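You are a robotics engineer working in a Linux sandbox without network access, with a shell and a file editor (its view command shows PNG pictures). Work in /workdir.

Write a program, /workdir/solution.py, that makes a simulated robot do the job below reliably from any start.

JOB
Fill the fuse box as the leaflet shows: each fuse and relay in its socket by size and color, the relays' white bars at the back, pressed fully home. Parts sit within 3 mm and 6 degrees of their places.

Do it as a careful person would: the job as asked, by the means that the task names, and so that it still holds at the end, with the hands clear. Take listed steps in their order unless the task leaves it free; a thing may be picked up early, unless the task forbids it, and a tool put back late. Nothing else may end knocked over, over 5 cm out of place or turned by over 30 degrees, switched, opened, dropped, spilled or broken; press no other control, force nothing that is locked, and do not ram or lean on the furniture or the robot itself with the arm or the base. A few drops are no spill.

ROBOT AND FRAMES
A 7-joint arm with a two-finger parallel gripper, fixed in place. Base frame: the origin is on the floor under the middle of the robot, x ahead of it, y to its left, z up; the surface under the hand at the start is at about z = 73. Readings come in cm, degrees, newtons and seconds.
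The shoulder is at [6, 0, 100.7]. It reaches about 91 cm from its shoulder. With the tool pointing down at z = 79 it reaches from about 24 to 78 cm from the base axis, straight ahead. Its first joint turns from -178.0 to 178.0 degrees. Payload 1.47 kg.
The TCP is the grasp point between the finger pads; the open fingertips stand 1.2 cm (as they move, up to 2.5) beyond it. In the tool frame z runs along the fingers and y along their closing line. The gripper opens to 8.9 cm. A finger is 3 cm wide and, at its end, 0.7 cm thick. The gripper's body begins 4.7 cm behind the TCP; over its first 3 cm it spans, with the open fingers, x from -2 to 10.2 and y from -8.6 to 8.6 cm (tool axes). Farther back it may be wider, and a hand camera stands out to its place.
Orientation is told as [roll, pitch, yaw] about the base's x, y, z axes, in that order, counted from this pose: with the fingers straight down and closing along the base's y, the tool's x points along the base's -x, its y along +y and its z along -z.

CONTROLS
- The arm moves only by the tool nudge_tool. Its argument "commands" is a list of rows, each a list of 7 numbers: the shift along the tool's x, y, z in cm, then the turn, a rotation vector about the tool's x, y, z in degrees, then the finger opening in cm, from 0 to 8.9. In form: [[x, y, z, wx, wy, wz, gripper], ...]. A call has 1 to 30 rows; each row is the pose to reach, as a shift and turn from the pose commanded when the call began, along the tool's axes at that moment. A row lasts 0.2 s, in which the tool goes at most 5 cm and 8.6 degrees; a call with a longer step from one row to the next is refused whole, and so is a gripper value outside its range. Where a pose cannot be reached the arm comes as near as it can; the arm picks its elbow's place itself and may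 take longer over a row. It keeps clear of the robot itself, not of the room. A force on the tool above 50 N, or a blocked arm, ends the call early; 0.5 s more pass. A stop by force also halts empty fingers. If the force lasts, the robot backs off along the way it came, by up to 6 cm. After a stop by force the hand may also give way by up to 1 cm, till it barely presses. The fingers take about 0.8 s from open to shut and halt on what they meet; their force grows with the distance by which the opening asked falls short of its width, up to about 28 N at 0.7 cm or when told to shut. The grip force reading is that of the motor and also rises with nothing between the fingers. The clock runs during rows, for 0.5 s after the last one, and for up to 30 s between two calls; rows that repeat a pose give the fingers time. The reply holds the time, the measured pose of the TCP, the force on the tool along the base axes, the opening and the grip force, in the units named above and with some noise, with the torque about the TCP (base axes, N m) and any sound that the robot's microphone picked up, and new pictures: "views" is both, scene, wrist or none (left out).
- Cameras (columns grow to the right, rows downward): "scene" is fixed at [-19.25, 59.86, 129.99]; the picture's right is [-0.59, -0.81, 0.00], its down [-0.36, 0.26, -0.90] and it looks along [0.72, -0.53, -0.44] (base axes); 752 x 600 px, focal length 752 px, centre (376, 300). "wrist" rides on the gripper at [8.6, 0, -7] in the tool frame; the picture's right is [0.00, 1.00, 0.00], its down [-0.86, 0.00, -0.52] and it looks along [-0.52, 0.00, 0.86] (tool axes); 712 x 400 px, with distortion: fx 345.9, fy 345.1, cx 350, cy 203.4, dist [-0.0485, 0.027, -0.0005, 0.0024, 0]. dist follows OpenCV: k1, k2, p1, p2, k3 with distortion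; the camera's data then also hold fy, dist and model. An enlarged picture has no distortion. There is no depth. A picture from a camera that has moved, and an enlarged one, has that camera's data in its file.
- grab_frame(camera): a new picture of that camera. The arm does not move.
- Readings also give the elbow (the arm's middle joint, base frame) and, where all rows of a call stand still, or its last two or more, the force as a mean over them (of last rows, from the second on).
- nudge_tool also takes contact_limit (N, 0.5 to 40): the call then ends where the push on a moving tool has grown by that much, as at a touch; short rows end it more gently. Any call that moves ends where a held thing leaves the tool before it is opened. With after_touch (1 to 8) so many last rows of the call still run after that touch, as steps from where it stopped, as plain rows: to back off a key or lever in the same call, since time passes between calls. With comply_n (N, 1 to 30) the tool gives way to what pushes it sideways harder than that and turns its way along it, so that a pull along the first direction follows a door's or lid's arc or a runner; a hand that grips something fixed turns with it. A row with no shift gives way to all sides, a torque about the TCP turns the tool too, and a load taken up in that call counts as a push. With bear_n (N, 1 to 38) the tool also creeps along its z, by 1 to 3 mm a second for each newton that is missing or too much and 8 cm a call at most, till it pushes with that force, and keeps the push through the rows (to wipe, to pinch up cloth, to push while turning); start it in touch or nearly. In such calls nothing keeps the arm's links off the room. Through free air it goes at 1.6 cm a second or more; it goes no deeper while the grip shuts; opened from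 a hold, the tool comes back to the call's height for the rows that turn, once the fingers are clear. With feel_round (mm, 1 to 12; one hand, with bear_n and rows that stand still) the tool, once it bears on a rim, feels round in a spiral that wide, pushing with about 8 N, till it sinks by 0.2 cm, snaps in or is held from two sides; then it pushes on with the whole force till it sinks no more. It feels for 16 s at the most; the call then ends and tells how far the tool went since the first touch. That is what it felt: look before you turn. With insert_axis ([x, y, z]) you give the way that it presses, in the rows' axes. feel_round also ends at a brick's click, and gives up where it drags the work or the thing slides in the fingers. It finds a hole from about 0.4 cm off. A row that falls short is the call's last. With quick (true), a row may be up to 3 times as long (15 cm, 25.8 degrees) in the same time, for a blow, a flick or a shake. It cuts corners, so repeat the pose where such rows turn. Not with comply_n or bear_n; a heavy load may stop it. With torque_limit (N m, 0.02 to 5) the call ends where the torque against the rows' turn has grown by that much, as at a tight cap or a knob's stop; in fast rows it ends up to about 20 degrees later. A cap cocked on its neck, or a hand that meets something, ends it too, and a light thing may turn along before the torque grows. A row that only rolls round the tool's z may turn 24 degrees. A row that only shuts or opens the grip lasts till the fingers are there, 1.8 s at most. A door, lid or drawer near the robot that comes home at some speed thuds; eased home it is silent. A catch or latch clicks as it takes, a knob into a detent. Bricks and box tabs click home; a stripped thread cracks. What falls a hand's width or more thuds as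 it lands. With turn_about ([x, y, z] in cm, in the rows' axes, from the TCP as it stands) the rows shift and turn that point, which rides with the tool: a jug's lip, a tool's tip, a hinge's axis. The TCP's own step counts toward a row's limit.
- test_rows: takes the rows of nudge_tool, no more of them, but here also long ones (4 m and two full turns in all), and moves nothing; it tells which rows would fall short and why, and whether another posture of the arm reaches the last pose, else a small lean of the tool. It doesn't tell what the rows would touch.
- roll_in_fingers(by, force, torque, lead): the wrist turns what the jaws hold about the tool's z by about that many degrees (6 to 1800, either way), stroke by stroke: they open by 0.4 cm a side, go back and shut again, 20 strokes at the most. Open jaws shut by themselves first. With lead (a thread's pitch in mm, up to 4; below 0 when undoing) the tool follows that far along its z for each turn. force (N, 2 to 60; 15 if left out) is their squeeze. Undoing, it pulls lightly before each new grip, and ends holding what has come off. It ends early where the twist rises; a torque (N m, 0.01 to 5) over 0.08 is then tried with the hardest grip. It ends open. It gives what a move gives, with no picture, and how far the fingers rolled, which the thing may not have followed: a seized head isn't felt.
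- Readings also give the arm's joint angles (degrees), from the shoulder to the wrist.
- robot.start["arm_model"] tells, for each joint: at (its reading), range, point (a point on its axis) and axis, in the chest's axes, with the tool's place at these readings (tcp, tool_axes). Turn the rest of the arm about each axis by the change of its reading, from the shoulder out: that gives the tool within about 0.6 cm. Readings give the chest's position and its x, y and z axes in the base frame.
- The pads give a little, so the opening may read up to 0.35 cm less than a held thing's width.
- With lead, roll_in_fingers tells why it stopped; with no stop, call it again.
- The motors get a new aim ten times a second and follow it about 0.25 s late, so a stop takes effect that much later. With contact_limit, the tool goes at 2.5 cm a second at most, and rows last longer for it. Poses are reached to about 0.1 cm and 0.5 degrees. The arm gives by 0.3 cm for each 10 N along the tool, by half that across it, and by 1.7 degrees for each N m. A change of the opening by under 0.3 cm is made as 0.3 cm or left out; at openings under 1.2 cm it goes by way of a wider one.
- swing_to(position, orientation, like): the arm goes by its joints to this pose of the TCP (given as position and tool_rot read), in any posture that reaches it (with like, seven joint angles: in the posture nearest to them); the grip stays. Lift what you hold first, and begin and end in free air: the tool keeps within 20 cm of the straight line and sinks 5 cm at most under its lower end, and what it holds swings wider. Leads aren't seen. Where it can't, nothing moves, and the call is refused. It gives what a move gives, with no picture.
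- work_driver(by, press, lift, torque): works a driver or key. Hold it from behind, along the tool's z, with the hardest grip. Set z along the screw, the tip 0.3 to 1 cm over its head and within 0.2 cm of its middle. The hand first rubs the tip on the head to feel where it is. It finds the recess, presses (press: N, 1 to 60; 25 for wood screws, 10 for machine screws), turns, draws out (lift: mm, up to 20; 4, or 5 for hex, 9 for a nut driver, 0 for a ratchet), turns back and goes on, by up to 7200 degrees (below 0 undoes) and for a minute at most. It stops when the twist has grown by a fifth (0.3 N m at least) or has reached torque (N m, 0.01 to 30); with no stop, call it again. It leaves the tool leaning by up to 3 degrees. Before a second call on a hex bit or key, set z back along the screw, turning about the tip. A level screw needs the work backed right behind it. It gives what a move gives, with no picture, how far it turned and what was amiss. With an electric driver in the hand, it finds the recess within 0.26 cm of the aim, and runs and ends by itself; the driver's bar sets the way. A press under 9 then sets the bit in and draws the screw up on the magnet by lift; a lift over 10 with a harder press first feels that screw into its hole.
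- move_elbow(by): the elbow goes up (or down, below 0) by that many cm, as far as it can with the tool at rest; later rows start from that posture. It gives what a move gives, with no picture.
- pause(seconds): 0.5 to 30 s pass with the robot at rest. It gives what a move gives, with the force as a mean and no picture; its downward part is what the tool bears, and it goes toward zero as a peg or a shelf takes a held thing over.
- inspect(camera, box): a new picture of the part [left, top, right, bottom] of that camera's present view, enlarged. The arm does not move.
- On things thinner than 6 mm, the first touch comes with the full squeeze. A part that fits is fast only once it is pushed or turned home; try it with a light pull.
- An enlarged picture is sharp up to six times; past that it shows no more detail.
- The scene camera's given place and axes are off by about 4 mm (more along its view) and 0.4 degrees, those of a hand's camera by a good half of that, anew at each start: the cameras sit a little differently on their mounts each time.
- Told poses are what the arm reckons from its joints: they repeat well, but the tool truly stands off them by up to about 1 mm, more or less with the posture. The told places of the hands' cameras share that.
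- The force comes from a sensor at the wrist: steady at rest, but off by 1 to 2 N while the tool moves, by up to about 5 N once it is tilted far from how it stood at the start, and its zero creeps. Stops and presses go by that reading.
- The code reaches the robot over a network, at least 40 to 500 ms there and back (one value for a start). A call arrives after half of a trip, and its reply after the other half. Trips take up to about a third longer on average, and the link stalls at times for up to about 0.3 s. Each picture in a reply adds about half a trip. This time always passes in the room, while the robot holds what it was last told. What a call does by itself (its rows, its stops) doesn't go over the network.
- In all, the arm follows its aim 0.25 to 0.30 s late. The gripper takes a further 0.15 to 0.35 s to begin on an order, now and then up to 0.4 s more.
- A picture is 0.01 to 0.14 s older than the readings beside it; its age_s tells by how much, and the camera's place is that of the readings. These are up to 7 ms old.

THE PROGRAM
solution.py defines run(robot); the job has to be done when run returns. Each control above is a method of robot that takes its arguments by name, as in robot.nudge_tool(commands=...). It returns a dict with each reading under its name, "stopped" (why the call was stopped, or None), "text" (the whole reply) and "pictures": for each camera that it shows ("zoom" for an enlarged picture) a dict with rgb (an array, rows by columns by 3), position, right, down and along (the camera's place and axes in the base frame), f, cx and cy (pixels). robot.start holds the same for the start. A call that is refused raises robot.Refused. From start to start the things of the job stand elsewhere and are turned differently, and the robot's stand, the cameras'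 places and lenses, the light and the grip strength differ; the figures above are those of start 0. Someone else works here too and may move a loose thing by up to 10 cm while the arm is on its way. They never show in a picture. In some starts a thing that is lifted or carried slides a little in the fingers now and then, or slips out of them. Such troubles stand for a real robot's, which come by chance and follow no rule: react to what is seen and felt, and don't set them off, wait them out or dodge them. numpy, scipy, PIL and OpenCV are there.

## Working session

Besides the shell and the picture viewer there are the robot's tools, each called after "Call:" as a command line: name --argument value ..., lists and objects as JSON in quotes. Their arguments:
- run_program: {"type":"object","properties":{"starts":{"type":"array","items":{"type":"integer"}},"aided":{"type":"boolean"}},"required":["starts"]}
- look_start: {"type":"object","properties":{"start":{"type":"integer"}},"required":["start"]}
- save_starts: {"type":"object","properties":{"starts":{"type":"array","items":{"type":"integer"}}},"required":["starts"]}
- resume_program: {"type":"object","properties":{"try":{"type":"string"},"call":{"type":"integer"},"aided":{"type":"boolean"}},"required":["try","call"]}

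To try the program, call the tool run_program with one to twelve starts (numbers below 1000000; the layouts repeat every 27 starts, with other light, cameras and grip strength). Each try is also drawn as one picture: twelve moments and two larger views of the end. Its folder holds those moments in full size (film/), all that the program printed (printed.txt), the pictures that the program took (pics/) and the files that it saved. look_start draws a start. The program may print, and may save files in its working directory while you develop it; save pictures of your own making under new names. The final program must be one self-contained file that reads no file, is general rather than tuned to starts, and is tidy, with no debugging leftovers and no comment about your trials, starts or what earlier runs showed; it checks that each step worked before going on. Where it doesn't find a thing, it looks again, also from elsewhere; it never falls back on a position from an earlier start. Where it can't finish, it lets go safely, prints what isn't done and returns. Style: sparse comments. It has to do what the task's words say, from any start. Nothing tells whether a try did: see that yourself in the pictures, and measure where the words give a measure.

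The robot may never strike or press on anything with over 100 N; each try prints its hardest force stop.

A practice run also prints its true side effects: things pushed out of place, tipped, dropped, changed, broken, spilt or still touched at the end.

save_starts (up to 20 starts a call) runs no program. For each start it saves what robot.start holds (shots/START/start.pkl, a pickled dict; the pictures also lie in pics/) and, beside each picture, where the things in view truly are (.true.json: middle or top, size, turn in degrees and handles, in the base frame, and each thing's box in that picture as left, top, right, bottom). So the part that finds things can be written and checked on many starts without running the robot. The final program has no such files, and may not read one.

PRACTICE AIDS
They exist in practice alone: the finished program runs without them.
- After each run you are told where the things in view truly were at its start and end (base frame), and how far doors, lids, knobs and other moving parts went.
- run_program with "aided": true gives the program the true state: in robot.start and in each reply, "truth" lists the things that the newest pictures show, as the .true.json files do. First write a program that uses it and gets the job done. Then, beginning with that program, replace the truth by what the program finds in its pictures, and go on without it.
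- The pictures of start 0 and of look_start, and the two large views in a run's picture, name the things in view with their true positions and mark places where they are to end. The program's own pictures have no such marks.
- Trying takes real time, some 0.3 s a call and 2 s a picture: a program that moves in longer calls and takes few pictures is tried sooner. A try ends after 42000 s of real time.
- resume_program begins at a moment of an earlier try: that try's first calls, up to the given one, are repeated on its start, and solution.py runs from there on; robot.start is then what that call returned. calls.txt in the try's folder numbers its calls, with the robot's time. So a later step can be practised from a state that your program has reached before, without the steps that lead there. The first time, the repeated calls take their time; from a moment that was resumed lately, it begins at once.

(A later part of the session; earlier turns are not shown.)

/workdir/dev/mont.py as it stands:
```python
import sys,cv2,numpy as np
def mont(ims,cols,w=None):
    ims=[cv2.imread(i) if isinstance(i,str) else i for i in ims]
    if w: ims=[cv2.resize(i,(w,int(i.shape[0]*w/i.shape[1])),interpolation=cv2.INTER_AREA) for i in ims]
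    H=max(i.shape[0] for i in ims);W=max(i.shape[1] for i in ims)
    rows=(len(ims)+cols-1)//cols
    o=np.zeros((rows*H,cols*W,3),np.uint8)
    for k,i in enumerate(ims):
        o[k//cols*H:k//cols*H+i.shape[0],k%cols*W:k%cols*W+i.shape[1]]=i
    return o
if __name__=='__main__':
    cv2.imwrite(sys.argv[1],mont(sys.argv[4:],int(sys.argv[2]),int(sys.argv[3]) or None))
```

```bash
cd /workdir && cat src/i_job.py
```

```text
# ---------------------------------------------------------------- the job

HALF_IN = 0.45  # how far a part stands out of its socket before it is pressed
HEAVY = 1.7  # a load on the tool that no part alone can be, in newtons
DEAREST = 11  # the cost of a grasp beyond which the part is first laid ready


class Job:
    def __init__(self, robot):
        self.hand, self.scene = Hand(robot), None
        self.setbacks = (Trouble, robot.Refused, ValueError, IndexError, cv2.error)
        self.home, self.surveys = self.hand.T, 0
        self.failed = []  # the tool's poses that did not work for the socket at hand

    # ---- looking

    def sight_box(self, point):
        self.hand.look_at(point, Z - 0.3 * X, 42, (0,))
        found = find_box(self.hand.picture(), point[2])  #DEV
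        log('sight', found[0], found[1][:3, 3])  #DEV
        return found  #DEV
        return find_box(self.hand.picture(), point[2])

    def locate_box(self):
        hand = self.hand
        hand.grip(0)
        for x, y in itertools.product((64, 48), (0, 25, -25)):
            box = self.sight_box(np.array([x, y, TABLE_GUESS + BOX_HEIGHT]))[1]
            score, box = self.sight_box(np.clip(box[:3, 3], (40, -40, 0), (72, 40, 99)))
            if score > 0.33:
                break
        else:
            raise Trouble("the fuse box was not found")
        hand.scene = self.scene = Scene(box)
        self.locate_leaflet()
        views = []
        for aside, x, y, roll in ((-13, 0.2, 0, 0), (0, 0.5, 0, 0), (13, 0.2, 0, 0), (0, 0, 1, 90),
                                  (0, -0.7, 0, 0), (0, 0, -1, -90)):
            hand.look_at(apply(box, aside * Y), np.array([x, y, 1]), 24 if aside else 20, [roll])
            views.append(hand.picture())
        for reach in (0.8, 0.3):
            box, hand.lens = calibrate(views, box, hand.lens, reach)
        log('box', box[:3, 3], yaw_of(box), hand.lens)  #DEV
        hand.scene = self.scene = Scene(box, self.scene.leaflet)

    def locate_leaflet(self):
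        hand, scene = self.hand, self.scene
        guess, views = scene.box @ pose(position=(22, 0, -BOX_HEIGHT)), []
        for y in (-8, 8, 25, -25):
            hand.look_at(apply(guess, (0, y, 5)), np.array([-0.7, y / 40, 1]), 40, (0, 180))
            views.append(hand.picture())
            if len(views) > 1:
                score, scene.leaflet = find_leaflet(views, guess, (14, 35, 35))
                log('leaflet', score, scene.leaflet[:3, 3], yaw_of(scene.leaflet))  #DEV
                if score > 1.0:
                    return
        raise Trouble("the leaflet was not found")

    def survey(self, known=()):
        """Looks over the whole table, from other places each time, and finds every loose part.
        The known parts are taken on trust where something still shows at their places."""
        hand, scene, views = self.hand, self.scene, []
        hand.grip(0)
        if self.surveys:
            self.locate_leaflet()
        aside = 4 * turn(Z, 137 * self.surveys) @ X * (self.surveys > 0)
        self.surveys += 1
        for x, tilt, way in ((14, -0.35, 1), (-3, -0.1, -1), (-22, 0, 1)):
            for y in (-40, -15, 15, 40)[::way]:
                with suppress(Trouble):
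                    hand.look_at(apply(scene.box, (x, y, -BOX_HEIGHT)) + aside, Z + tilt * X, 32, (0, 180))
                    views.append(hand.picture())
        if len(views) < 4:
            raise Trouble("the table could not be looked over")
        scene.leaflet = find_leaflet(views, scene.leaflet, (1.5, 1.5, 3))[1]
        scene.find_table(views)
        scene.find_trays(views)
        scene.parts, tried = [], []
        spots = scene.spots(views, 0.12)
        scene.parts = [part for part in known
                       if scene.has_room(part) and any(norm((spot - part.middle)[:2]) < 1.3 for spot in spots)]
        log(' survey', hand.robot.n, len(known), len(scene.parts), len(spots), [T[:2, 3] for T in scene.trays])  #DEV
        self.search(lambda: scene.spots(views, 0.12), tried)
        if scene.missing():
            spots = scene.box_spots(self.box_views())
            self.search(lambda: spots, [])
        self.search(lambda: scene.spots(views, 0.04), tried)

    def search(self, candidates, tried):
        """Examines the likeliest spots, neighbours together, until no part is missing."""
        scene = self.scene
        while scene.missing() and len(tried) < 50:
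            spots = [spot for spot in candidates() if all(norm(spot - other) > 1 for other in tried)]
            spots = spots[:len(scene.missing())]
            if not spots:
                return
            tried += spots
            while spots:
                spots.sort(key=lambda spot: norm(spot - self.hand.position))
                group = [spot for spot in spots if norm(spot - spots[0]) < 13]
                spots = [spot for spot in spots if norm(spot - group[0]) >= 13]
                with suppress(Trouble):
                    self.examine(group)

    def box_views(self):
        return [self.hand.picture() for _ in self.hand.go_round(self.scene.box[:3, 3], reach=25)]

    def examine(self, spots):
        """Takes close-ups of the spots from several sides and notes the parts that they show."""
        hand, scene, views, found = self.hand, self.scene, [[] for _ in spots], []
        for _ in hand.go_round(np.mean(spots, 0), reach=22 if len(spots) == 1 else 27):
            camera = hand.camera_at(hand.T)
            for spot, own in zip(spots, views):
                if camera.shows(spot, 30) and not hidden(camera.eye, spot[None], grown(camera.fingers, 0.6))[0]:
                    own.append(hand.close_up(spot, 4.0))
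        for spot, own in zip(spots, views):
            part = scene.identify(own, spot, len(spots) == 1) if len(own) >= min(len(spots), 2) else None
            if part and (len(spots) == 1 or part.share > CLEAR and bar_seen(own, part) >= 0.5 * part.kind.keyed):
                scene.parts.append(part)
                found.append(part)
            elif len(spots) > 1:
                found += self.examine([spot])
        return found

    def held_pose(self):
        """Measures how the part sits in the fingers."""
        hand, part = self.hand, self.hand.held
        views = [hand.close_up(apply(hand.T @ part.T, Z * 0.7), 3.4)]
        fit = fit_part(views, part.kind, hand.T @ part.T, [], FINE, (0.1, 2))
        first = fit  #DEV
        if fit.share < 0.84:
            fit = best_slid(views, part, hand.T, fit)
        log('   held', (inv(hand.T @ part.T) @ fit.T)[:3, 3], Rotation.from_matrix((inv(hand.T @ part.T) @ fit.T)[:3, :3]).as_rotvec(degrees=True), round(fit.share, 2), round(fit.length, 1), 'SLID %.2f' % first.share if fit is not first else '')  #DEV
        keep('held', views, fit, hand.T @ part.T)  #DEV
        if fit.share > 0.45:
            part.T = inv(hand.T) @ fit.T

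    def box_error(self):
        """How far the box seems to stand from its known place, in the arm's present posture."""
        hand, scene = self.hand, self.scene
        view = hand.picture()
        parts = [solid for part in scene.filled.values() for solid in part.solids[:1]]
        parts += placed(hand.T, hand.held.solids)
        places, pixels = sight_sockets(view, scene.box, [s for s in SOCKETS if s not in scene.filled], 0.3, parts)
        points = apply(scene.box, places)

        def misfit(shift):
            return np.r_[view.misses(points + shift, pixels), 0.15 * shift]

        shift = least_squares(misfit, np.zeros(3), loss="soft_l1", f_scale=0.02).x
        log('   box error', shift, len(places), np.abs(misfit(shift)).mean().round(3))  #DEV
        return shift

    # ---- handling

    def plan(self, part, goals, but=None, **options):
        return plan_transfer(self.hand.chain, part, goals, self.scene.obstacles(but or part), self.failed, **options)

    def entries(self, socket):
        seat = self.scene.seat(socket)
        return [seat @ flat_pose(0, 0, HALF_IN, yaw) for yaw in ((0,) if socket.kind.keyed else (0, 180))]

    def pick(self, plan):
        hand, scene, part = self.hand, self.scene, plan.part
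        goal = part.T @ plan.grasp
        log(' pick', self.hand.robot.n, part.colour, part.kind.name, part.middle, 'cost %.1f width %.1f open %.1f skew %d lean %.0f -> %.0f' % (plan.cost, plan.width, plan.opening, plan.skew, lean(goal), lean(plan.goal @ plan.grasp)))  #DEV
        hover = hand.above(goal, plan.opening)
        self.failed.append(goal)
        hand.travel(hover)
        unladen = hand.force[2]
        hand.grip(plan.opening)
        scene.parts.remove(part)
        views = [hand.close_up(part.middle, 3.5)]
        fit = fit_part(views, part.kind, part.T, scene.blockers(part.middle), (0.2, *FINE), (0.1, 2))
        log('   hover', fit.middle - part.middle, angle_between(fit.T, part.T).round(1), round(fit.share, 2), round(fit.length, 1))  #DEV
        keep('hover', views, fit, part.T)  #DEV
        if fit.length < 2:
            fit = part
        elif fit.share < 0.45 or norm(fit.middle - part.middle) > 0.3:
            raise Trouble("the part is no longer where it was")
        goal = shifted(goal, (fit.middle - part.middle) * (1, 1, 0))
        hand.line(goal, step=0.5, settle=1, contact_limit=6)
        if norm(hand.position - goal[:3, 3]) > 0.35:
            log('   stop', hand.position - goal[:3, 3], hand.force)  #DEV
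            raise Trouble("the hand met something on its way down")
        hand.settle(goal, Z * 2.4, 0.08)
        hand.grip(0)
        log('   gap', hand.gap, hand.force)  #DEV
        if not plan.width - 0.35 < hand.gap < (plan.opening - 0.3 if plan.skew else plan.width + 0.2):
            hand.grip(plan.opening)
            raise Trouble("the fingers did not close on the part")
        self.failed.pop()
        hand.held = replace(part, T=inv(hand.T) @ shifted(part.T, fit.middle - part.middle))
        hand.held.T = squared(hand.held)
        if not self.lift(unladen):
            hand.let_go()
            hand.rise()
            self.pry(part)
            raise Trouble("the part was wedged in its tray")
        hand.line(hover, step=1.0)
        hand.check_hold()

    def lift(self, unladen):
        """Lifts a part a little, and lowers it again if something heavy hangs on it."""
        hand, start = self.hand, self.hand.T
        hand.shift(1.6 * way_up(start), step=0.6, settle=1)
        log('   load', round(unladen - hand.force[2], 1))  #DEV
        if unladen - hand.force[2] > HEAVY:
            hand.rest()
        free = unladen - hand.force[2] <= HEAVY
        if not free:
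            hand.line(start, step=0.4, contact_limit=10)
        return free

    def pry(self, part):
        """Levers a wedged part out of its tray, stroke by stroke, over one fingertip."""
        hand, scene = self.hand, self.scene
        trays = near(part.middle, scene.surfaces[2:], 2)
        if not trays or part.T[2, 2] < 0.9:
            raise Trouble("the part is caught")
        tool, width, side = plan_pry(hand.chain, part, trays[0], scene.obstacles(part), self.failed)
        log(' pry', hand.robot.n, part.middle, width, side)  #DEV
        self.failed.append(tool)
        hand.travel(hand.above(tool, width + 1))
        unladen = hand.force[2]
        hand.grip(width + 1)
        for _ in range(20):
            hand.line(tool, step=0.3, contact_limit=5)
            if norm(hand.position - tool[:3, 3]) > 0.4:
                break
            hand.grip(0)
            if abs(hand.gap - width) > 0.4:
                break
            hand.tilt(side * STROKE, (0, side * (width / 2 + 0.7), fingertip(width)), contact_limit=20)
            log('   stroke', hand.position - tool[:3, 3], hand.force, hand.robot.last.get('torque'), hand.gap, hand.stopped)  #DEV
            hand.tilt(-side * angle_between(hand.T, tool), Z * fingertip(width), contact_limit=20)
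            if self.lift(unladen):
                hand.held = replace(part, T=inv(tool) @ shifted(part.T, 0.6 * Z))
                return hand.check_hold()
            hand.grip(width + 0.6)
        hand.grip(width + 1)
        raise Trouble("the part could not be levered out of its tray")

    def put_down(self, goal):
        hand = self.hand
        hand.travel(hand.above(goal @ inv(hand.held.T), hand.gap))
        self.held_pose()
        hand.line(shifted(goal, -0.05 * Z) @ inv(hand.held.T), step=0.4, contact_limit=5)
        hand.check_hold()
        part = hand.let_go()
        self.find_again(part)

    def find_again(self, part):
        """Withdraws from a part that has been moved, and sees how it lies now."""
        self.scene.parts.append(part)
        self.hand.rise()
        self.hand.grip(0)
        self.scene.parts.remove(part)
        if not self.examine([part.middle]):
            raise Trouble("the part is not where it was put")

    def drag(self, part):
        """Slides a part into the open under the shut fingertips."""
        hand = self.hand
        tool, slide = plan_drag(hand.chain, part, self.scene.obstacles(part))
        log(' drag', hand.robot.n, part.middle, slide)  #DEV
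        hand.grip(0)
        hand.travel(hand.above(tool, 0))
        hand.line(shifted(tool, -0.5 * Z), step=0.25, contact_limit=6)
        log('   on it', hand.position - tool[:3, 3], hand.force)  #DEV
        hand.shift(-0.12 * Z)
        log('   on it', hand.position - tool[:3, 3], hand.force)  #DEV
        hand.shift(slide, step=0.4, contact_limit=14)
        log('   dragged', hand.position - tool[:3, 3], hand.force)  #DEV
        self.scene.parts.remove(part)
        self.find_again(replace(part, T=shifted(part.T, (hand.position - tool[:3, 3]) * (1, 1, 0))))

    def clearings(self, part):
        """The ways to put a part down in the open, the handiest first."""
        for goals in self.scene.free_poses(part):
            while plan := self.plan(part, goals):
                yield plan
                goals = [goal for goal in goals if goal is not plan.goal]

    def lay_ready(self, part, socket):
        """Moves a part to a free place, turned so that it can be taken to its socket."""
        scene, fallback = self.scene, None
        for plan in self.clearings(part):
            fallback = fallback or plan
            onward = self.plan(replace(part, T=plan.goal), self.entries(socket), part, margin=0.8)
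            if onward and onward.cost < DEAREST - 0.5:
                break
        else:
            plan = fallback
        if not plan or plan.cost > 9:
            plan = self.plan(part, scene.carried_poses(part), skews=range(-45, 46, 15)) or plan
        if not plan:
            return self.drag(part)
        self.pick(plan)
        self.put_down(plan.goal)

    def insert(self, socket, entry):
        """Puts the held part's blades into the socket and lets go."""
        hand, scene, tips = self.hand, self.scene, -Z * socket.kind.pin

        def tool_at(height):
            return shifted(entry, error + Z * (height + socket.kind.pin - HALF_IN)) @ inv(hand.held.T)

        def depth():
            return scene.box[2, 3] - apply(hand.T @ hand.held.T, tips)[2]

        def tell(what):  #DEV
            E = inv(shifted(scene.seat(socket), error)) @ hand.T @ hand.held.T  #DEV
            log('   ' + what, hand.robot.n, apply(E, tips), Rotation.from_matrix(entry[:3, :3].T @ (hand.T @ hand.held.T)[:3, :3]).as_rotvec(degrees=True), hand.force, hand.stopped, hand.heard)  #DEV

        error = np.zeros(3)
        hand.travel(hand.above(tool_at(0), hand.gap))
        error = self.box_error()
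        for _ in range(3):
            self.held_pose()
            tool = entry @ inv(hand.held.T)
            if clearance(tool[None], hand_solids(hand.gap, hand.gap), scene.obstacles())[0] < -0.15:
                raise Trouble("the part has slid in the fingers")
            hand.line(tool_at(0.3), step=0.5, settle=1, contact_limit=8)
            hand.check_hold()
            self.held_pose()
            hand.settle(tool_at(0.2), apply(hand.held.T, tips), 0.035)
            tell('over')  #DEV
            hand.shift(-Z * (0.2 + socket.kind.pin - HALF_IN), step=0.12, contact_limit=5)
            hand.check_hold()
            tell('down')  #DEV
            if depth() < 0.35:
                hand.rows(np.zeros((3, 6)), bear_n=10, feel_round=3, insert_axis=(-hand.T[2, :3]).tolist())
                hand.check_hold()
                tell('felt')  #DEV
            if depth() > 0.35:
                scene.filled[socket] = replace(hand.let_go(), T=entry)
                return hand.rise()
            hand.shift(1.5 * Z, step=0.5)
            hand.check_hold()
        self.failed.append(tool_at(0))
        raise Trouble("the blades did not find the socket")

    def press(self, socket):
        """Presses a part home with the shut fingertips, and feels how high it stands."""
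        hand, scene, part = self.hand, self.scene, self.scene.filled[socket]

        def proud():
            return hand.position[2] - tool[2, 3]

        hand.grip(0)
        top = Z * (socket.kind.size[2] + fingertip(0))
        tools = scene.seat(socket) @ pose(turn(Z, (0, 90, 180, 270)) @ turn(Y, 180), top)
        costs = hand.choices(tools)[1] + crowding(tools, hand.solids(), scene.obstacles(part), 90)
        tool = tools[(costs + (0, 1, 0, 1)).argmin()]
        hand.travel(shifted(tool, 3 * Z))
        hand.line(shifted(tool, 1.4 * Z), settle=1)
        hand.settle(shifted(tool, 1.4 * Z), Z * 2.4, 0.08)
        hand.line(shifted(tool, -0.6 * Z), step=0.25, contact_limit=5)
        log('   touch', hand.position - tool[:3, 3], hand.force)  #DEV
        for force in (14, 22, 30, 38, 38) if -0.25 < proud() < 0.95 else ():
            hand.rows(np.zeros((8, 6)), bear_n=force, comply_n=3)
            log('   press', hand.robot.n, hand.position - tool[:3, 3], hand.force, hand.heard, hand.stopped)  #DEV
            if force > 20 and proud() < 0.06:
                break
        home = abs(proud()) < 0.25
        hand.shift(3.5 * Z, step=1.0)
        if not home:
            del scene.filled[socket]
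            raise Trouble("the part did not go home")
        part.T = pose(part.T[:3, :3], scene.seat(socket)[:3, 3])

    def free_hand(self):
        """Lays down what the hand holds, in the open if it can get there, and withdraws."""
        hand = self.hand
        with suppress(*self.setbacks):
            hand.rise()
            if hand.held:
                spot = next(self.scene.free_spots(None))
                R = turn(Z, bearing(spot) - bearing(hand.position)) @ (hand.T @ hand.held.T)[:3, :3]
                self.put_down(resting(hand.held.kind, R, spot))
        with suppress(*self.setbacks):
            if hand.held:
                hand.shift(Z * (self.scene.table - hand.position[2]), step=0.5, contact_limit=6)
                hand.let_go()
            hand.shift(5 * way_up(hand.T))

    # ---- the steps

    def fill(self, socket):
        for _ in range(5):
            parts = [part for part in self.scene.parts if socket.takes(part)]
            parts = [part for part in parts if self.scene.on_box(part)] or parts
            if not parts:
                raise Trouble("no such part was found")
            plans = [plan for part in parts if (plan := self.plan(part, self.entries(socket)))]
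            plan = min(plans, key=lambda plan: plan.cost, default=None)
            if plan and plan.cost < DEAREST:
                self.pick(plan)
                self.insert(socket, plan.goal)
                return self.press(socket)
            self.lay_ready(parts[-1], socket)
        raise Trouble("the part could not be turned the right way")

    def attempt(self, step, socket):
        """Does a step; after a setback, frees the hand and looks everything over again."""
        log('SOCKET', socket, 'call', self.hand.robot.n, 'time', clock())  #DEV
        state(self)  #DEV
        try:
            step(socket)
        except self.setbacks as trouble:
            print(f"{socket}: {trouble}")
            log('TROUBLE', self.hand.robot.n, trouble, trace(trouble))  #DEV
            self.free_hand()
            with suppress(*self.setbacks):
                self.survey([part for part in self.scene.parts if part.share > CLEAR and not socket.takes(part)])

    def doubtful(self):
        """The filled sockets whose parts don't show at their seats."""
        scene, views = self.scene, self.box_views()
        for socket, part in list(scene.filled.items()):
            seated = pose(part.T[:3, :3], scene.seat(socket)[:3, 3])
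            fit = fit_part(views, part.kind, seated, scene.blockers(part.middle, part), ROUGH, (0.3, 2))
            log('  check', socket, fit.T[:3, 3] - seated[:3, 3], angle_between(fit.T, seated).round(1), round(fit.share, 2), round(fit.length))  #DEV
            if fit.share < 0.5 or norm(fit.T[:3, 3] - seated[:3, 3]) > 0.25 or part.T[2, 3] > seated[2, 3] + 0.1:
                yield socket

    def work(self):
        for _ in range(3):
            with suppress(*self.setbacks):
                self.locate_box()
                self.survey()
                break
        else:
            raise Trouble("the fuse box, its leaflet and the table could not be made out")
        for tries in (7, 3, 2):
            for socket in SOCKETS:
                self.failed = []
                for _ in range(tries):
                    if socket not in self.scene.filled:
                        self.attempt(self.fill, socket)
            for socket in self.doubtful():
                self.attempt(self.press, socket)
            if len(self.scene.filled) == len(SOCKETS):
                return


def run(robot):
    robot = Rec(robot)  #DEV
    job = Job(robot)
    try:
        job.work()
    except job.setbacks as trouble:
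        print(f"Stopped: {trouble}")
    job.free_hand()
    with suppress(*job.setbacks):
        job.hand.travel(job.home)
    empty = [str(socket) for socket in SOCKETS if not job.scene or socket not in job.scene.filled]
    print("Not done: " + ", ".join(empty) if empty else "Every socket is filled.")
```

```bash
cd /workdir && cat src/h_hand.py src/c_arm.py
```

```text
# ---------------------------------------------------------------- moving about

class Hand(Arm):
    """The arm among the things of a scene, with what it holds."""

    def __init__(self, robot):
        super().__init__(robot)
        self.scene = None
        self.held = None  # a Part, told in the tool's frame

    def solids(self):
        return hand_solids(self.gap, self.gap) + (self.held.solids if self.held else [])

    def obstacles(self):
        """What to keep clear of, with an allowance for things that lie about unseen."""
        return [slab(self.scene.table + 1.2)] + self.scene.solids() if self.scene else [slab(TABLE_GUESS + 12)]

    def room(self, q, most=2.5):
        """The least gap between the arm and the things, in each posture."""
        links = distance(self.chain.links(q), self.obstacles()).min(1) - 4.5
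        return np.minimum(links, clearance(self.chain.forward(q)[0], self.solids(), self.obstacles(), most))

    def can_swing(self, a, b, slack=0.0):
        q = np.linspace(a, b, 6 + int(np.abs(b - a).max() * 20))
        path, gaps = self.chain.forward(q)[0][:, :3, 3], self.room(q)
        stray = norm(path[:, None] - np.linspace(path[0], path[-1], 20)).min(1).max()
        return (stray < 17 and path[:, 2].min() > path[[0, -1], 2].min() - 4
                and gaps.min() + slack > min(2.0, gaps[0] - 0.2, max(gaps[-1] - 0.2, 0.6)))

    def choices(self, goals):
        """The best posture for each goal, and its cost from here."""
        q, costs = self.chain.postures(goals)
        costs = costs + 0.3 * np.abs(q - self.q).max(-1)
        return q[np.arange(len(q)), costs.argmin(1)], costs.min(1)

    def route(self, goal, q):
        """The postures by way of which the arm gets to the goal clear of everything."""
        ends, postures = np.array([self.T, goal]), np.array([self.q, q])
        if self.can_swing(*postures):
            return []
        for rise, back in ((4, 0), (9, 0), (9, 0.12), (16, 0), (16, 0.2), (24, 0.1), (24, 0.3)):
            away = shifted(ends, Z * rise - back * ends[:, :3, 3] * (1, 1, 0))
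            a, b = self.chain.solve(away, postures)[0]
            for vias in ([a], [b], *(list(np.linspace(a, b, count)) for count in (2, 3, 5, 9))):
                legs = zip([self.q] + vias, vias + [q])
                if self.room(np.array(vias)).min() > 2.2 and all(self.can_swing(*leg) for leg in legs):
                    return vias
        raise Trouble("no clear way leads there")

    def advance(self, q, goal=None, halvings=3):
        """Swings to a posture. A swing that is refused is halved, and in the end taken as a line."""
        goal = self.chain.forward(q[None])[0][0] if goal is None else goal
        clear = self.can_swing(self.q, q, 0.3)
        if not (clear and self.swing(goal, q)):
            if halvings and np.abs(q - self.q).max() > 0.3:
                self.advance((self.q + q) / 2, None, halvings - 1)
                self.advance(q, goal, halvings - 1)
            elif clear:
                log('   by line')  #DEV
                self.line(goal, contact_limit=8)
            else:
                raise Trouble("the way is not clear")
        if np.abs(self.q - q).max() > .35: log('   posture differs', np.degrees(q).round(), np.degrees(self.q).round())  #DEV
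        if self.room(self.q[None])[0] < 1.5 or norm(self.force) > 5.5: log('   CLOSE', self.robot.n, self.position, self.room(self.q[None]), self.force)  #DEV
        self.check_hold()
        if self.stopped:
            raise Trouble(f"the arm was stopped: {self.stopped}")

    def travel(self, goal, q=None):
        if q is None:
            (q,), (cost,) = self.choices(goal[None])
            if not np.isfinite(cost):
                raise Trouble("a place is out of reach")
        for via in self.route(goal, q):
            self.advance(via)
        self.advance(q, goal)
        self.rest()

    def above(self, T, opening):
        """The pose over T at which the hand and its load are well clear of everything."""
        solids = hand_solids(opening, opening) + (self.held.solids if self.held else [])
        poses = shifted(T, np.arange(3.5, 12)[:, None] * way_up(T))
        gaps = clearance(poses, solids, self.obstacles(), 2.0)
        return poses[np.where(np.isfinite(self.chain.strain(poses)), gaps, -9).argmax()]

    def rise(self):
        if clearance(self.T[None], self.solids(), self.obstacles(), 2.0)[0] < 1.9:
            self.line(self.above(self.T, self.gap), step=1.5)

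    def check_hold(self):
        if self.held and self.gap < 0.5:
            self.held = None
            raise Trouble("the part slipped out of the fingers")

    def let_go(self):
        self.grip(self.gap + RELEASE)
        part, self.held = replace(self.held, T=self.T @ self.held.T), None
        return part

    def viewpoints(self, point, directions, reach, rolls=range(0, 360, 45)):
        """For each direction from the point, the best pose and posture to see it from, and a cost."""
        cameras = []
        for direction, roll in itertools.product(directions, rolls):
            right = unit(np.cross(X, direction))
            R = np.c_[right, np.cross(right, direction), -direction] @ turn(Z, -roll) @ turn(X, -8)
            cameras.append(pose(R, point + reach * direction))
        tools = np.array(cameras) @ inv(self.mount)
        q, costs = self.choices(tools)
        costs[self.room(q) < 2.4] = np.inf
        best = costs.reshape(len(directions), -1).argmin(1) + len(rolls) * np.arange(len(directions))
        return tools[best], q[best], costs[best]

    def look_at(self, point, direction, reach, rolls=range(0, 360, 45)):
        """Brings the camera as nearly as it can to that side of the point."""
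        directions = np.r_[[unit(direction)], SIDES]
        tools, q, costs = self.viewpoints(point, directions, reach, rolls)
        best = (costs + 8 * norm(directions - directions[0])).argmin()
        if not np.isfinite(costs[best]):
            raise Trouble("a place can't be looked at")
        self.travel(tools[best], q[best])

    def go_round(self, point, count=3, reach=22):
        """Brings the camera to several sides of the point, and yields at each."""
        tools, q, costs = self.viewpoints(point, SIDES, reach)
        eyes, blockers = point + reach * SIDES, self.scene.furniture
        costs += 2 * np.mean([hidden(eyes, np.tile(point + offset, (len(eyes), 1)), blockers)
                              for offset in (X, -X, Y, -Y)], 0) / 0.25
        sets = np.array(list(itertools.combinations(range(len(SIDES)), count)))
        spread = norm(SIDES[sets] - np.roll(SIDES[sets], 1, 1)).min(1)
        chosen = [i for i in sets[(np.minimum(costs, 50)[sets].mean(1) - 5 * spread).argmin()] if costs[i] < 50]
        while chosen:
            i = min(chosen, key=lambda i: np.abs(q[i] - self.q).max())
            chosen.remove(i)
            self.travel(tools[i], q[i])
            yield

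    def settle(self, goal, point, within):
        """Corrects the tool until a point of its frame is where the goal would put it."""
        for _ in range(5):
            miss = apply(goal, point) - apply(self.T, point)
            log('     settle', miss, angle_between(goal, self.T).round(2))  #DEV
            if norm(miss * (1, 1, 0.5)) < within and angle_between(goal, self.T) < 0.8:
                return
            if angle_between(goal, self.T) < 0.8:
                self.shift(0.8 * miss, settle=1)
            else:
                self.line(goal, settle=1)
            self.check_hold()


SIDES = np.array([Z] + [turn(Z, yaw) @ turn(Y, tilt) @ Z for tilt in (18, 35) for yaw in range(0, 360, 30)])


# ---------------------------------------------------------------- the arm

class Trouble(Exception):
    """A step did not work."""


class Chain:
    """The arm's kinematics, for many postures at a time."""

    def __init__(self, start):
        model, chest = start["arm_model"], np.array(start["chest position"])
        self.zero, self.range = np.radians(model["at"]), np.radians(model["range"])
        self.points, self.axes = np.array(model["point"]) + chest, unit(np.array(model["axis"]))
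        rotation = Rotation.from_matrix(np.transpose(model["tool_axes"])).as_matrix()
        self.tool = pose(rotation, model["tcp"] + chest)

    def forward(self, q):
        """The tool's poses, and each joint's point and axis."""
        T, points, axes = np.tile(np.eye(4), (len(q), 1, 1)), [], []
        for point, axis, angle in zip(self.points, self.axes, (q - self.zero).T):
            points.append(T[:, :3, :3] @ point + T[:, :3, 3])
            axes.append(T[:, :3, :3] @ axis)
            R = turn(axis, np.degrees(angle))
            T = T @ pose(R, point - R @ point)
        return T @ self.tool, np.stack(points, 1), np.stack(axes, 1)

    def solve(self, goals, q, rounds=30):
        """Postures near q that reach the goals, with the elbow up and the joints off their ends."""
        low = self.range[:, 0] + np.radians([15, 10, 15, 20, 18, 30, 20])
        high = self.range[:, 1] - np.radians([15, 10, 15, 15, 18, 30, 20])
        swivel = np.diag([0, 0, 1e-4, 0, 0, 0, 0])
        q = np.array(np.broadcast_to(q, (len(goals), 7)))
        for _ in range(rounds):
            T, points, axes = self.forward(q)
            twist = Rotation.from_matrix(goals[:, :3, :3] @ T[:, :3, :3].swapaxes(1, 2)).as_rotvec()
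            error = np.c_[(goals[:, :3, 3] - T[:, :3, 3]) / 25, twist]
            J = np.concatenate([np.cross(axes, T[:, None, :3, 3] - points) / 25, axes], 2)
            over = np.clip(q, low, high) - q
            damping = 2e-4 + 0.05 * norm(error)[:, None] + 0.3 * (over != 0)
            A = J @ J.swapaxes(1, 2) + swivel + damping[:, None] * np.eye(7)
            b = J @ error[..., None] + (0.3 * over - q @ swivel)[..., None]
            step = np.linalg.solve(A, b)[..., 0]
            q += step / np.maximum(1, np.abs(step).max(1, keepdims=True) / 0.5)
        return q, norm(error) < 0.008

    def postures(self, goals):
        """Several postures for each goal, with a cost that is infinite where one falls short."""
        wrists = np.array([(0, 1, -2.1), (0, 1, 0), (0, 1, 2.1), (2, -0.8, -1.6), (2, -0.8, 1.6),
                           (-2, -0.8, -1.6), (-2, -0.8, 1.6)])
        many = np.repeat(goals, len(wrists), 0)
        away = many[:, :3, 3] - 22 * many[:, :3, 2] - self.points[0]
        q = np.zeros((len(many), 7))
        q[:, 0], q[:, 1], q[:, 3] = np.arctan2(away[:, 1], away[:, 0]), 0.4, 1.7
        q[:, 4:] = np.tile(wrists, (len(goals), 1))
        q, reached = self.solve(many, q)
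        a = np.degrees(q)
        easy = np.clip(a, (-80, -35, 0, 45, -80, -45, -125), (80, 85, 0, 148, 80, 120, 125))
        cost = np.abs(a - easy) @ (1 / np.array([15, 15, 40, 15, 50, 20, 40]))
        reached &= (a[:, 3] < 158) & (a[:, 5] > -68)
        return q.reshape(len(goals), -1, 7), np.where(reached, cost, np.inf).reshape(len(goals), -1)

    def strain(self, goals):
        """The cost of the best posture for each goal; goals that are nearly alike are solved once."""
        rough = np.round(goals / (0.01, 0.01, 0.01, 0.5)).reshape(-1, 16)
        _, firsts, same = np.unique(rough, axis=0, return_index=True, return_inverse=True)
        return self.postures(goals.reshape(-1, 4, 4)[firsts])[1].min(1)[same].reshape(goals.shape[:-2])

    def links(self, q):
        """Points along the forearm and the wrist."""
        T, points, axes = self.forward(q)
        elbow, wrist = points[:, 3], points[:, 5]
        flange = T[:, :3, 3] - 24.7 * T[:, :3, 2]
        share = np.linspace(0, 1, 9)[:, None, None]
        return np.concatenate([elbow + share * (wrist - elbow), wrist - share * 20 * axes[:, 4],
                               wrist + share[::4] * (flange - wrist)]).swapaxes(0, 1)


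def fingertip(gap):
    """How far the fingertips stand beyond the TCP."""
    return np.sqrt(5.5 ** 2 - (gap / 2 - 0.9) ** 2) - 3.0


def finger_solids(gap):
    tip, y = fingertip(gap), gap / 2
    shapes = (((-1.5, y, tip - 4.1), (1.5, y + 0.7, tip)),
              ((-0.8, y + 0.7, tip - 4.1), (0.8, y + 1.35, tip - 0.8)),
              ((-1.55, y + 0.2, tip - 7.2), (1.55, y + 1.7, tip - 3.9)),
              ((-0.9, y + 1.7, tip - 7.2), (0.9, y + 3.0, tip - 4.8)),
              ((-0.9, y + 3.0, tip - 9.0), (0.9, y + 4.3, tip - 6.0)))
    return [block(np.multiply(low, (1, side, 1)), np.multiply(high, (1, side, 1)))
            for low, high in shapes for side in (-1, 1)]


def skin(solids, spacing):
    """Points all over the solids' faces."""
    points = []
    for T, half in solids:
        inside = grid(*[np.linspace(-1, 1, int(np.ceil(2 * h / spacing)) + 1) for h in half])
        points.append(apply(T, inside[np.abs(inside).max(1) == 1] * half))
    return np.concatenate(points)


CAMERA = pose(turn(Y, -31), (8.6, 0, -7))
PALM = grown([block((-2.2, -5.2, -8), (2.2, 5.2, -4.7)), block((-5.8, -1.6, -12), (-3.6, 1.6, -8)),
              block((-1.2, -1.3, -2.5), (1.2, 1.3, 0.1), CAMERA), block((-7.5, -0.5, -2), (0, 0.5, -1), CAMERA),
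              block((-3.2, -5.2, -15), (3.2, 5.2, -8)), block((-3.6, -3.6, -28), (3.6, 3.6, -15))], 0.4)


class Arm:
    """The robot's controls in terms of poses."""

    def __init__(self, robot):
        self.robot, self.chain = robot, Chain(robot.start)
        self.read(robot.start)
        self.opening = min(self.gap, 8.9)
        self.lens = np.zeros(6)
        self.frame = robot.grab_frame(camera="wrist")["pictures"]["wrist"]
        self.mount = inv(self.T) @ View(self.frame).T

    def read(self, reply):
        rotation = Rotation.from_euler("xyz", reply["tool_rot"], degrees=True).as_matrix()
        self.T = pose(rotation @ np.diag([-1, 1, -1]), reply["position"])
        self.q, self.gap = np.radians(reply["joint angles"]), reply["finger_gap"]
        self.force, self.stopped = np.array(reply["wrist_force"]), reply["stopped"]
        self.heard = str(reply.get("heard") or "")  #DEV

    @property
    def position(self):
        return self.T[:3, 3]

    def rows(self, rows, **options):
        commands = [[float(v) for v in (*row, self.opening)] for row in rows]
        self.read(self.robot.nudge_tool(commands=commands, **options))

    def line(self, goal, step=3.0, settle=0, **options):
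        change = inv(self.T) @ goal
        row = np.r_[change[:3, 3], Rotation.from_matrix(change[:3, :3]).as_rotvec(degrees=True)]
        count = int(np.clip(np.ceil(max(norm(row[:3]) / step, norm(row[3:]) / 7)), 1, 30 - settle))
        self.rows([row * min(1, (i + 1) / count) for i in range(count + settle)], **options)

    def shift(self, by, **options):
        self.line(shifted(self.T, by), **options)

    def tilt(self, degrees, pivot, **options):
        """Turns the tool about its x axis, through a point of its frame."""
        steps = [(0, 0, 0, angle, 0, 0) for angle in np.linspace(0, degrees, 13)[1:]]
        self.rows(steps, turn_about=[float(v) for v in pivot], **options)

    def swing(self, goal, q):
        angles = Rotation.from_matrix(goal[:3, :3] @ np.diag([-1, 1, -1])).as_euler("xyz", degrees=True)
        try:
            self.read(self.robot.swing_to(position=goal[:3, 3].tolist(), orientation=angles.tolist(),
                                          like=np.degrees(q).tolist()))
        except self.robot.Refused:
            return False
        return True

    def grip(self, opening):
        if opening != self.opening:
            self.opening = opening
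            self.rows(np.zeros((3, 6)))

    def rest(self):
        self.read(self.robot.pause(seconds=0.5))

    def camera_at(self, T):
        """The wrist camera as it would stand with the tool at T."""
        C = T @ self.mount
        told = dict(self.frame, right=C[:3, 0], down=C[:3, 1], along=C[:3, 2], position=C[:3, 3])
        return View(told, self.lens, placed(T, finger_solids(self.gap)))

    def picture(self):
        told = self.robot.grab_frame(camera="wrist")["pictures"]["wrist"]
        return View(told, self.lens, placed(self.T, finger_solids(self.gap)))

    def close_up(self, point, radius):
        camera = self.camera_at(self.T)
        size = camera.size
        share = np.clip(2 * radius * camera.f[0] / camera.depth(point) / size[1], 1 / 6, 1)
        half = size * share / 2
        middle = np.clip(camera.project(point), half, size - half)
        box = [int(round(v)) for v in (*(middle - half), *(middle + half))]
        told = self.robot.inspect(camera="wrist", box=box)["pictures"]["zoom"]
        return View(told, self.lens, camera.fingers)
```

```bash
cd /workdir && cat dev/st.py dev/ed.py dev/lg.sh dev/final.sh dev/build.sh; ls; ls -d */026* 2>/dev/null; grep -n -E "survey|by line|TROUBLE|CLOSE|SUPPR" /tmp/l.txt | cut -c1-170 | head -50
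```

```text
from load import *
from core import *
import core
cv2.setNumThreads(1)
class S: pass
def states(run):
    out=[];f=open(f'/workdir/runs/{run}/state.pkl','rb')
    while True:
        try: out.append(pickle.load(f))
        except Exception: break
    return out
def job_at(run,n):
    st=[s for s in states(run) if s[0]>=n][0]
    start=pickle.load(open(f'/workdir/runs/{run}/calls.pkl','rb'))[3]
    J=Job.__new__(Job);J.hand=h=Hand.__new__(Hand);h.chain=Chain(start);h.read(start);h.held=None;h.gap=0;h.opening=0
    restore(J,st);return J
KS={k.name:k for k,*_ in STEPS}
def keeps(run):
    out=[];f=open(f'/workdir/runs/{run}/keep.pkl','rb')
    while True:
        try: out.append(pickle.load(f))
        except Exception: break
    return out
def view_of(C,rec):
    n,T,fingers=rec;told=dict(next(iter(C[n][3]['pictures'].values())));told['rgb']=np.ascontiguousarray(cv2.imread(told['file'])[...,::-1])
    v=View(told,fingers=fingers);v.T=T;v.eye=T[:3,3];return v
def tool_at(C,n):
    while 'position' not in C[n][3]: n-=1
    r=C[n][3];return pose(Rotation.from_euler("xyz", r["tool_rot"], degrees=True).as_matrix()@np.diag([-1,1,-1]),r['position'])
def draw(v,kind,T,col=(255,0,0),im=None):
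    im=v.rgb.copy() if im is None else im
    P,S_=contour(v,carried(T,kind.outline),placed(T,kind.cores)+v.fingers)
    for p in v.project(P): cv2.circle(im,tuple(np.round(p).astype(int).tolist()),1,col,-1)
    return im
def sub(f,*pairs):
    f='/workdir/src/'+f;s=open(f).read()
    for a,b in zip(pairs[::2],pairs[1::2]):
        assert a in s,(f,a); s=s.replace(a,b)
    open(f,'w').write(s)
def cut(f,a,b,new):
    f='/workdir/src/'+f;s=open(f).read();i=s.index(a);j=s.index(b,i) if b else len(s);open(f,'w').write(s[:i]+new+s[j:])
#!/bin/bash
sed -E 's/stopped in row [0-9]+: the force on the tool changed.*as f[^ ]*( [^ ]+)*/TOUCH/; s/stopped in row [0-9]+: it sank and bears again.*measured one/SANK/; s/stopped in row [0-9]+: the force on the tool passed its limit at ([0-9]+) N.*/LIMIT \1/; s/ +/ /g; s/ it found no way there; nothing moved//' /workdir/runs/$1/log.txt | cut -c1-${2:-150}
#!/bin/bash
cd /workdir; cat src/*.py | grep -v '#DEV$' > solution.py; python -m pyflakes solution.py; wc -l solution.py
#!/bin/bash
# build.sh: concatenates src into dev/core.py (offline) and solution.py (with recorder)
cd /workdir; cat src/*.py dev/recorder.py "$@" > solution.py
(cat src/*.py dev/recorder.py; echo; echo 'VERBOSE=[0]
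def log(*a):
    if VERBOSE[0]: print(*a)
def keep(*a): pass') > dev/core.py
python -m pyflakes solution.py 2>/dev/null | head
dev
pics
runs
shots
solution.py
src
start0
v
runs/026_start38
runs/026_start39
runs/026_start41
runs/026_start43
runs/026_start46
runs/026_start51
runs/026_start52
5: survey 69 0 0 37 [array([ 58.43, -23.55]), array([66.49, 32.23])]
27: by line
29: by line
31: by line
40: by line
47: by line
52: by line
54: by line
59: by line
62: by line
448:TROUBLE 1412 no such part was found 
451: survey 1456 0 0 19 [array([ 58.57, -23.52]), array([66.65, 32.24])]
455: by line
462: by line
465: by line
467: by line
474: by line
476: by line
481: by line
484: by line
492: by line
494: by line
505: by line
514: by line
518: by line
520: by line
528: by line
531: by line
533: by line
540: by line
542: by line
547: by line
550: by line
555: CLOSE 1582 [38.51 -5.75 77.48] [0.44] [-0.7 0.7 -1.8]
604: survey 1734 0 0 5 [array([66.66, 32.16]), array([ 58.33, -23.52])]
```

```bash
cd /workdir && cat dev/load.py dev/recorder.py; sed -n 1,80p /tmp/l.txt | cut -c1-160
```

```text
import sys,pickle,glob,time,os;sys.path.insert(0,'/workdir/dev')
import cv2,numpy as np
from mont import mont
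np.set_printoptions(precision=2,suppress=True,linewidth=200)
def calls(d,rgb=True):
    out=[];f=open(d+'/calls.pkl','rb')
    while True:
        try: out.append(pickle.load(f))
        except Exception: break
    P=sorted((p for p in glob.glob(d+'/pics/*.png') if '/000_' not in p),key=lambda p:(int(os.path.basename(p).split('_')[0]),p));i=0
    for n,name,k,r,tag in out[1:]:
        for c in sorted(r['pictures']):
            if i<len(P):
                r['pictures'][c]['file']=P[i]
                if rgb: r['pictures'][c]['rgb']=np.ascontiguousarray(cv2.imread(P[i])[...,::-1])
            i+=1
    return out
def save(ims,cols,w=None,name='a'): cv2.imwrite(f'/workdir/v/{name}.jpg',mont([np.ascontiguousarray(np.clip(i,0,255).astype('u1')[...,::-1]) for i in ims],cols,w),[1,92])


# ---- dev: recorder
import pickle as _pk, time as _time
_LOG = []
def log(*a):
    if not _LOG: _LOG.append(open('log.txt', 'w')); np.set_printoptions(precision=2, suppress=True, linewidth=200)
    print(*a, file=_LOG[0], flush=True)
class Rec:
    def __init__(s, robot):
        s.robot, s.start, s.Refused, s.n, s.tag = robot, robot.start, robot.Refused, 0, ''
        s.f = open('calls.pkl', 'wb'); s.put('start', {}, robot.start)
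    def put(s, name, k, r):
        r = dict(r); r['pictures'] = {c: {a: b for a, b in p.items() if a != 'rgb'} for c, p in r.get('pictures', {}).items()}
        s.last = r
        _pk.dump((s.n, name, k, r, s.tag), s.f); s.f.flush()
    def __getattr__(s, name):
        def call(**k):
            s.n += 1
            try:
                r = getattr(s.robot, name)(**k)
            except s.Refused as e:
                s.put(name, k, {'refused': str(e)}); log('   REFUSED', s.n, name, str(e)[:100]); raise
            for p in r.get('pictures', {}).values(): p['n'] = s.n
            s.put(name, k, r); return r
        return call
_T0 = _time.time(); _KEEP = []
def clock(): import resource; return round(_time.time() - _T0), round(_time.process_time()), resource.getrusage(0).ru_maxrss // 1024
def keep(what, views, part, extra=None):
    if not _KEEP: _KEEP.append(open('keep.pkl', 'wb'))
    _pk.dump((what, [(v.told.get('n'), v.T, v.fingers) for v in views], part.kind.name, part.T, part.share, part.length, part.colour, extra), _KEEP[0]); _KEEP[0].flush()
def trace(e):
    import traceback
    return '' if isinstance(e, Trouble) else traceback.format_exc()
class suppress(suppress):
    def __exit__(s, t, e, tb):
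        if e is not None: log('  SUPPRESSED', repr(e), trace(e))
        return super().__exit__(t, e, tb)
_STATE = []
def state(job):
    if not _STATE: _STATE.append(open('state.pkl', 'wb'))
    s = job.scene
    _pk.dump((job.hand.robot.n, s.box, s.leaflet, s.trays, np.packbits(s.top), s.white, job.hand.lens, job.surveys, [(p.kind.name, p.T, p.colour) for p in s.parts], [(SOCKETS.index(k), p.T) for k, p in s.filled.items()]), _STATE[0]); _STATE[0].flush()
def restore(job, st):
    KS = {k.name: k for k, *_ in STEPS}
    s = job.scene = job.hand.scene = Scene(st[1], st[2]); s.trays, s.white, job.hand.lens, job.surveys = st[3], st[5], st[6], st[7]
    s.top = np.unpackbits(st[4])[:s.raster[..., 0].size].reshape(s.raster.shape[:2])
    s.parts = [Part(KS[k], T, 1, 1, c) for k, T, c in st[8]]
    s.filled = {SOCKETS[i]: Part(SOCKETS[i].kind, T, 1, 1, SOCKETS[i].colour) for i, T in st[9]}
_work = Job.work
def _work2(self):
    _work(self)
    s = self.scene; log('END', self.hand.robot.n, clock())
    self.survey(); state(self)
    log('END leaflet', s.leaflet[:2, 3], round(yaw_of(s.leaflet), 1), 'first', _FIRST[0][:2, 3], round(yaw_of(_FIRST[0]), 1), 'trays', [T[:2, 3] for T in s.trays], 'first', [T[:2, 3] for T in _FIRST[1]])
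Job.work = _work2
_FIRST = []
_state = state
def state(job):
    if not _FIRST: _FIRST.extend([job.scene.leaflet, job.scene.trays])
    _state(job)
sight 0.47860238 [59.47 4.87 77.23]
sight 0.5279183 [59.44 4.85 77.23]
leaflet 1.285241064356946 [81.23 6.89 73. ] -0.8755739635234284
box [59.52 4.96 77.21] -0.12973326114791572 [ 0.11 0.04 -0.43 -0.04 -0.15 -0.11]
 survey 69 0 0 37 [array([ 58.43, -23.55]), array([66.49, 32.23])]
 seen [47.84 36.48 73.78] 3 blue maxi fuse [48.02 36.59 73.44] [ 0. 1. -0.01] 0.94 47
 seen [53.84 34.47 73.78] 3 red cartridge fuse [53.82 34.82 73.64] [ 0. 1. -0.] 0.94 33
 seen [58.62 48.71 73.78] 3 pink cartridge fuse [58.74 48.94 73.64] [ 0. 1. -0.01] 0.89 35
 seen [66.83 32.19 75.58] 3 grey large relay [66.7 32.22 76.12] [ 0. -0.01 1. ] 0.89 47
 seen [72.07 25.93 75.58] 3 black large relay [71.62 25.84 76.08] [0.01 0. 1. ] 0.97 48
 seen [73.12 48.18 73.78] 3 green cartridge fuse [73.15 47.98 73.65] [-0.01 1. -0.01] 0.94 34
 seen [19.6 38.55 73.78] 3 None cartridge fuse [20.09 39.16 75.07] [ 0.04 -0.31 0.95] 0.36 28
 seen [19.6 38.55 73.78] 3 None cartridge fuse [20.02 39.17 75.06] [-0.01 -0.3 0.95] 0.4 27 0.32 0.33 0.40
 seen [19.83 30.55 73.78] 3 None cartridge fuse [19.9 30.39 75.28] [-0.03 0.08 1. ] 0.28 27
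 seen [19.83 30.55 73.78] 3 None cartridge fuse [20.05 33.13 75.06] [-0.01 -0.31 0.95] 0.41 26 0.31 0.41 0.37
 seen [18.31 24.3 73.78] 3 None cartridge fuse [19.97 24.79 75.07] [-0.02 0.25 0.97] 0.37 28
 seen [18.31 24.3 73.78] 3 None cartridge fuse [19.89 22.54 75.07] [-0. 0.23 0.97] 0.38 27 0.34 0.31 0.38
 seen [18.3 17.8 73.78] 3 None cartridge fuse [17.7 17.24 74.72] [-0.11 -0.08 0.99] 0.34 27
 seen [18.3 17.8 73.78] 3 black small relay [17.51 16.84 74.23] [-0.99 -0.13 0. ] 0.37 43 0.36 0.33 0.37
 seen [18.29 13.05 73.78] 3 None maxi fuse [19.74 12.59 75.26] [0. 0.14 0.99] 0.37 36
 seen [18.29 13.05 73.78] 3 None maxi fuse [19.9 11.55 75.28] [ 0.01 -0.12 0.99] 0.37 37 0.36 0.31 0.32
 seen [18.28 8.55 73.78] 3 None maxi fuse [16.85 10.12 75.28] [-0.01 -0.08 1. ] 0.31 38
 REFUSED 207 swing_to
 REFUSED 209 swing_to
 REFUSED 211 swing_to
 REFUSED 213 swing_to
 by line
 REFUSED 215 swing_to
 by line
 REFUSED 219 swing_to
 by line
 seen [18.28 8.55 73.78] 3 None maxi fuse [18.41 9.86 75.03] [ 0. -0.23 0.97] 0.39 38 0.35 0.33 0.36
 seen [18.27 4.05 73.78] 3 None cartridge fuse [17.43 4.26 75.06] [-0.01 0.08 1. ] 0.3 27
 seen [18.27 4.05 73.78] 3 None maxi fuse [18.45 0.84 75.23] [-0. -0.23 0.97] 0.47 30 0.32 0.47 0.41
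 seen [16.99 -7.2 73.78] 3 None cartridge fuse [17.85 -8.93 75.04] [ 0.01 -0.01 1. ] 0.26 28
 REFUSED 263 swing_to
 REFUSED 265 swing_to
 REFUSED 267 swing_to
 REFUSED 269 swing_to
 by line
 posture differs [ 78. 2. -15. 152. 160. -71. 35.] [ 43. 1. 12. 152. 151. -61. 42.]
 posture differs [ 78. 2. -15. 152. 160. -71. 35.] [ 43. 1. 12. 152. 151. -61. 42.]
 posture differs [ 78. 2. -15. 152. 160. -71. 35.] [ 43. 1. 12. 152. 151. -61. 42.]
 posture differs [ 78. 2. -15. 152. 160. -71. 35.] [ 43. 1. 12. 152. 151. -61. 42.]
 REFUSED 271 swing_to
 REFUSED 272 swing_to
 by line
 posture differs [ 51. 11. 10. 151. 154. -59. 44.] [ 4. 9. 57. 153. 148. -63. 50.]
 REFUSED 274 swing_to
 REFUSED 275 swing_to
 REFUSED 276 swing_to
 by line
 REFUSED 278 swing_to
 by line
 posture differs [ 31. 15. 33. 152. 152. -60. 48.] [ 3. 9. 57. 153. 148. -63. 50.]
 posture differs [ 31. 15. 33. 152. 152. -60. 48.] [ 3. 9. 57. 153. 148. -63. 50.]
 REFUSED 280 swing_to
 REFUSED 281 swing_to
 by line
 posture differs [ 31. 15. 33. 152. 152. -60. 48.] [ 3. 9. 57. 153. 148. -63. 50.]
 REFUSED 283 swing_to
 by line
 posture differs [ 59. 20. 8. 151. 157. -57. 46.] [ 3. 9. 57. 153. 148. -63. 50.]
 posture differs [ 59. 20. 8. 151. 157. -57. 46.] [ 3. 9. 57. 153. 148. -63. 50.]
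 posture differs [ 59. 20. 8. 151. 157. -57. 46.] [ 3. 9. 57. 153. 148. -63. 50.]
 posture differs [ 59. 20. 8. 151. 157. -57. 46.] [ 3. 9. 57. 153. 148. -63. 50.]
 seen [16.99 -7.2 73.78] 3 None maxi fuse [ 16.72 -10.28 75.03] [ 0.12 -0.07 0.99] 0.39 33 0.34 0.39 0.38
 seen [ 17.73 -13.7 73.78] 3 None cartridge fuse [ 17.15 -12.02 73.91] [-1. 0.08 0.03] 0.3 33
 seen [ 17.73 -13.7 73.78] 3 None maxi fuse [ 19.25 -11.87 75.28] [0.01 0.13 0.99] 0.38 38 0.38 0.36 0.35
 seen [ 19.19 -28.45 73.78] 3 None cartridge fuse [ 19.88 -27.55 75.07] [-0.02 0.29 0.96] 0.37 28 0.34 0.33 0.37
 seen [ 39.46 -22.5 73.78] 3 black large relay [ 39.39 -22.43 74.39] [-1. -0. -0.] 0.94 56
 seen [ 40.22 -16. 73.78] 3 orange maxi fuse [ 40.58 -16.16 73.46] [-0. 1. -0.02] 0.89 48
 seen [38.75 -2.5 73.78] 3 None cartridge fuse [39.14 -4.53 75.05] [ 0.03 -0.03 1. ] 0.04 26 0.03 0.04 0.04
 seen [ 77.71 -22.33 73.78] 3 pink cartridge fuse [ 77.43 -22.59 73.64] [ 0. 1. -0.] 0.87 34
 seen [ 64.19 -29.3 75.58] 3 blue small relay [ 64.08 -29.37 76.13] [ 0.01 -0. 1. ] 0.94 31
 seen [ 64.22 -17.8 75.58] 2 blue small relay [ 64.09 -17.78 76.1 ] [0.01 0. 1. ] 0.95 20
 seen [ 58.46 -23.54 75.58] 3 green maxi fuse [ 58.5 -23.56 75.92] [-0. 0. 1.] 0.95 31
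 seen [ 58.47 -18.29 75.58] 2 yellow maxi fuse [ 58.5 -17.76 75.91] [-0.01 0.01 1. ] 0.93 20
 seen [ 59.68 -37.04 73.78] 2 grey large relay [ 57.97 -36.19 74.39] [-1. 0. 0.] 0.83 31
 seen [ 59.68 -37.04 73.78] 3 grey large relay [ 58.02 -36.18 74.4 ] [-1. -0. -0.01] 0.81 53
```

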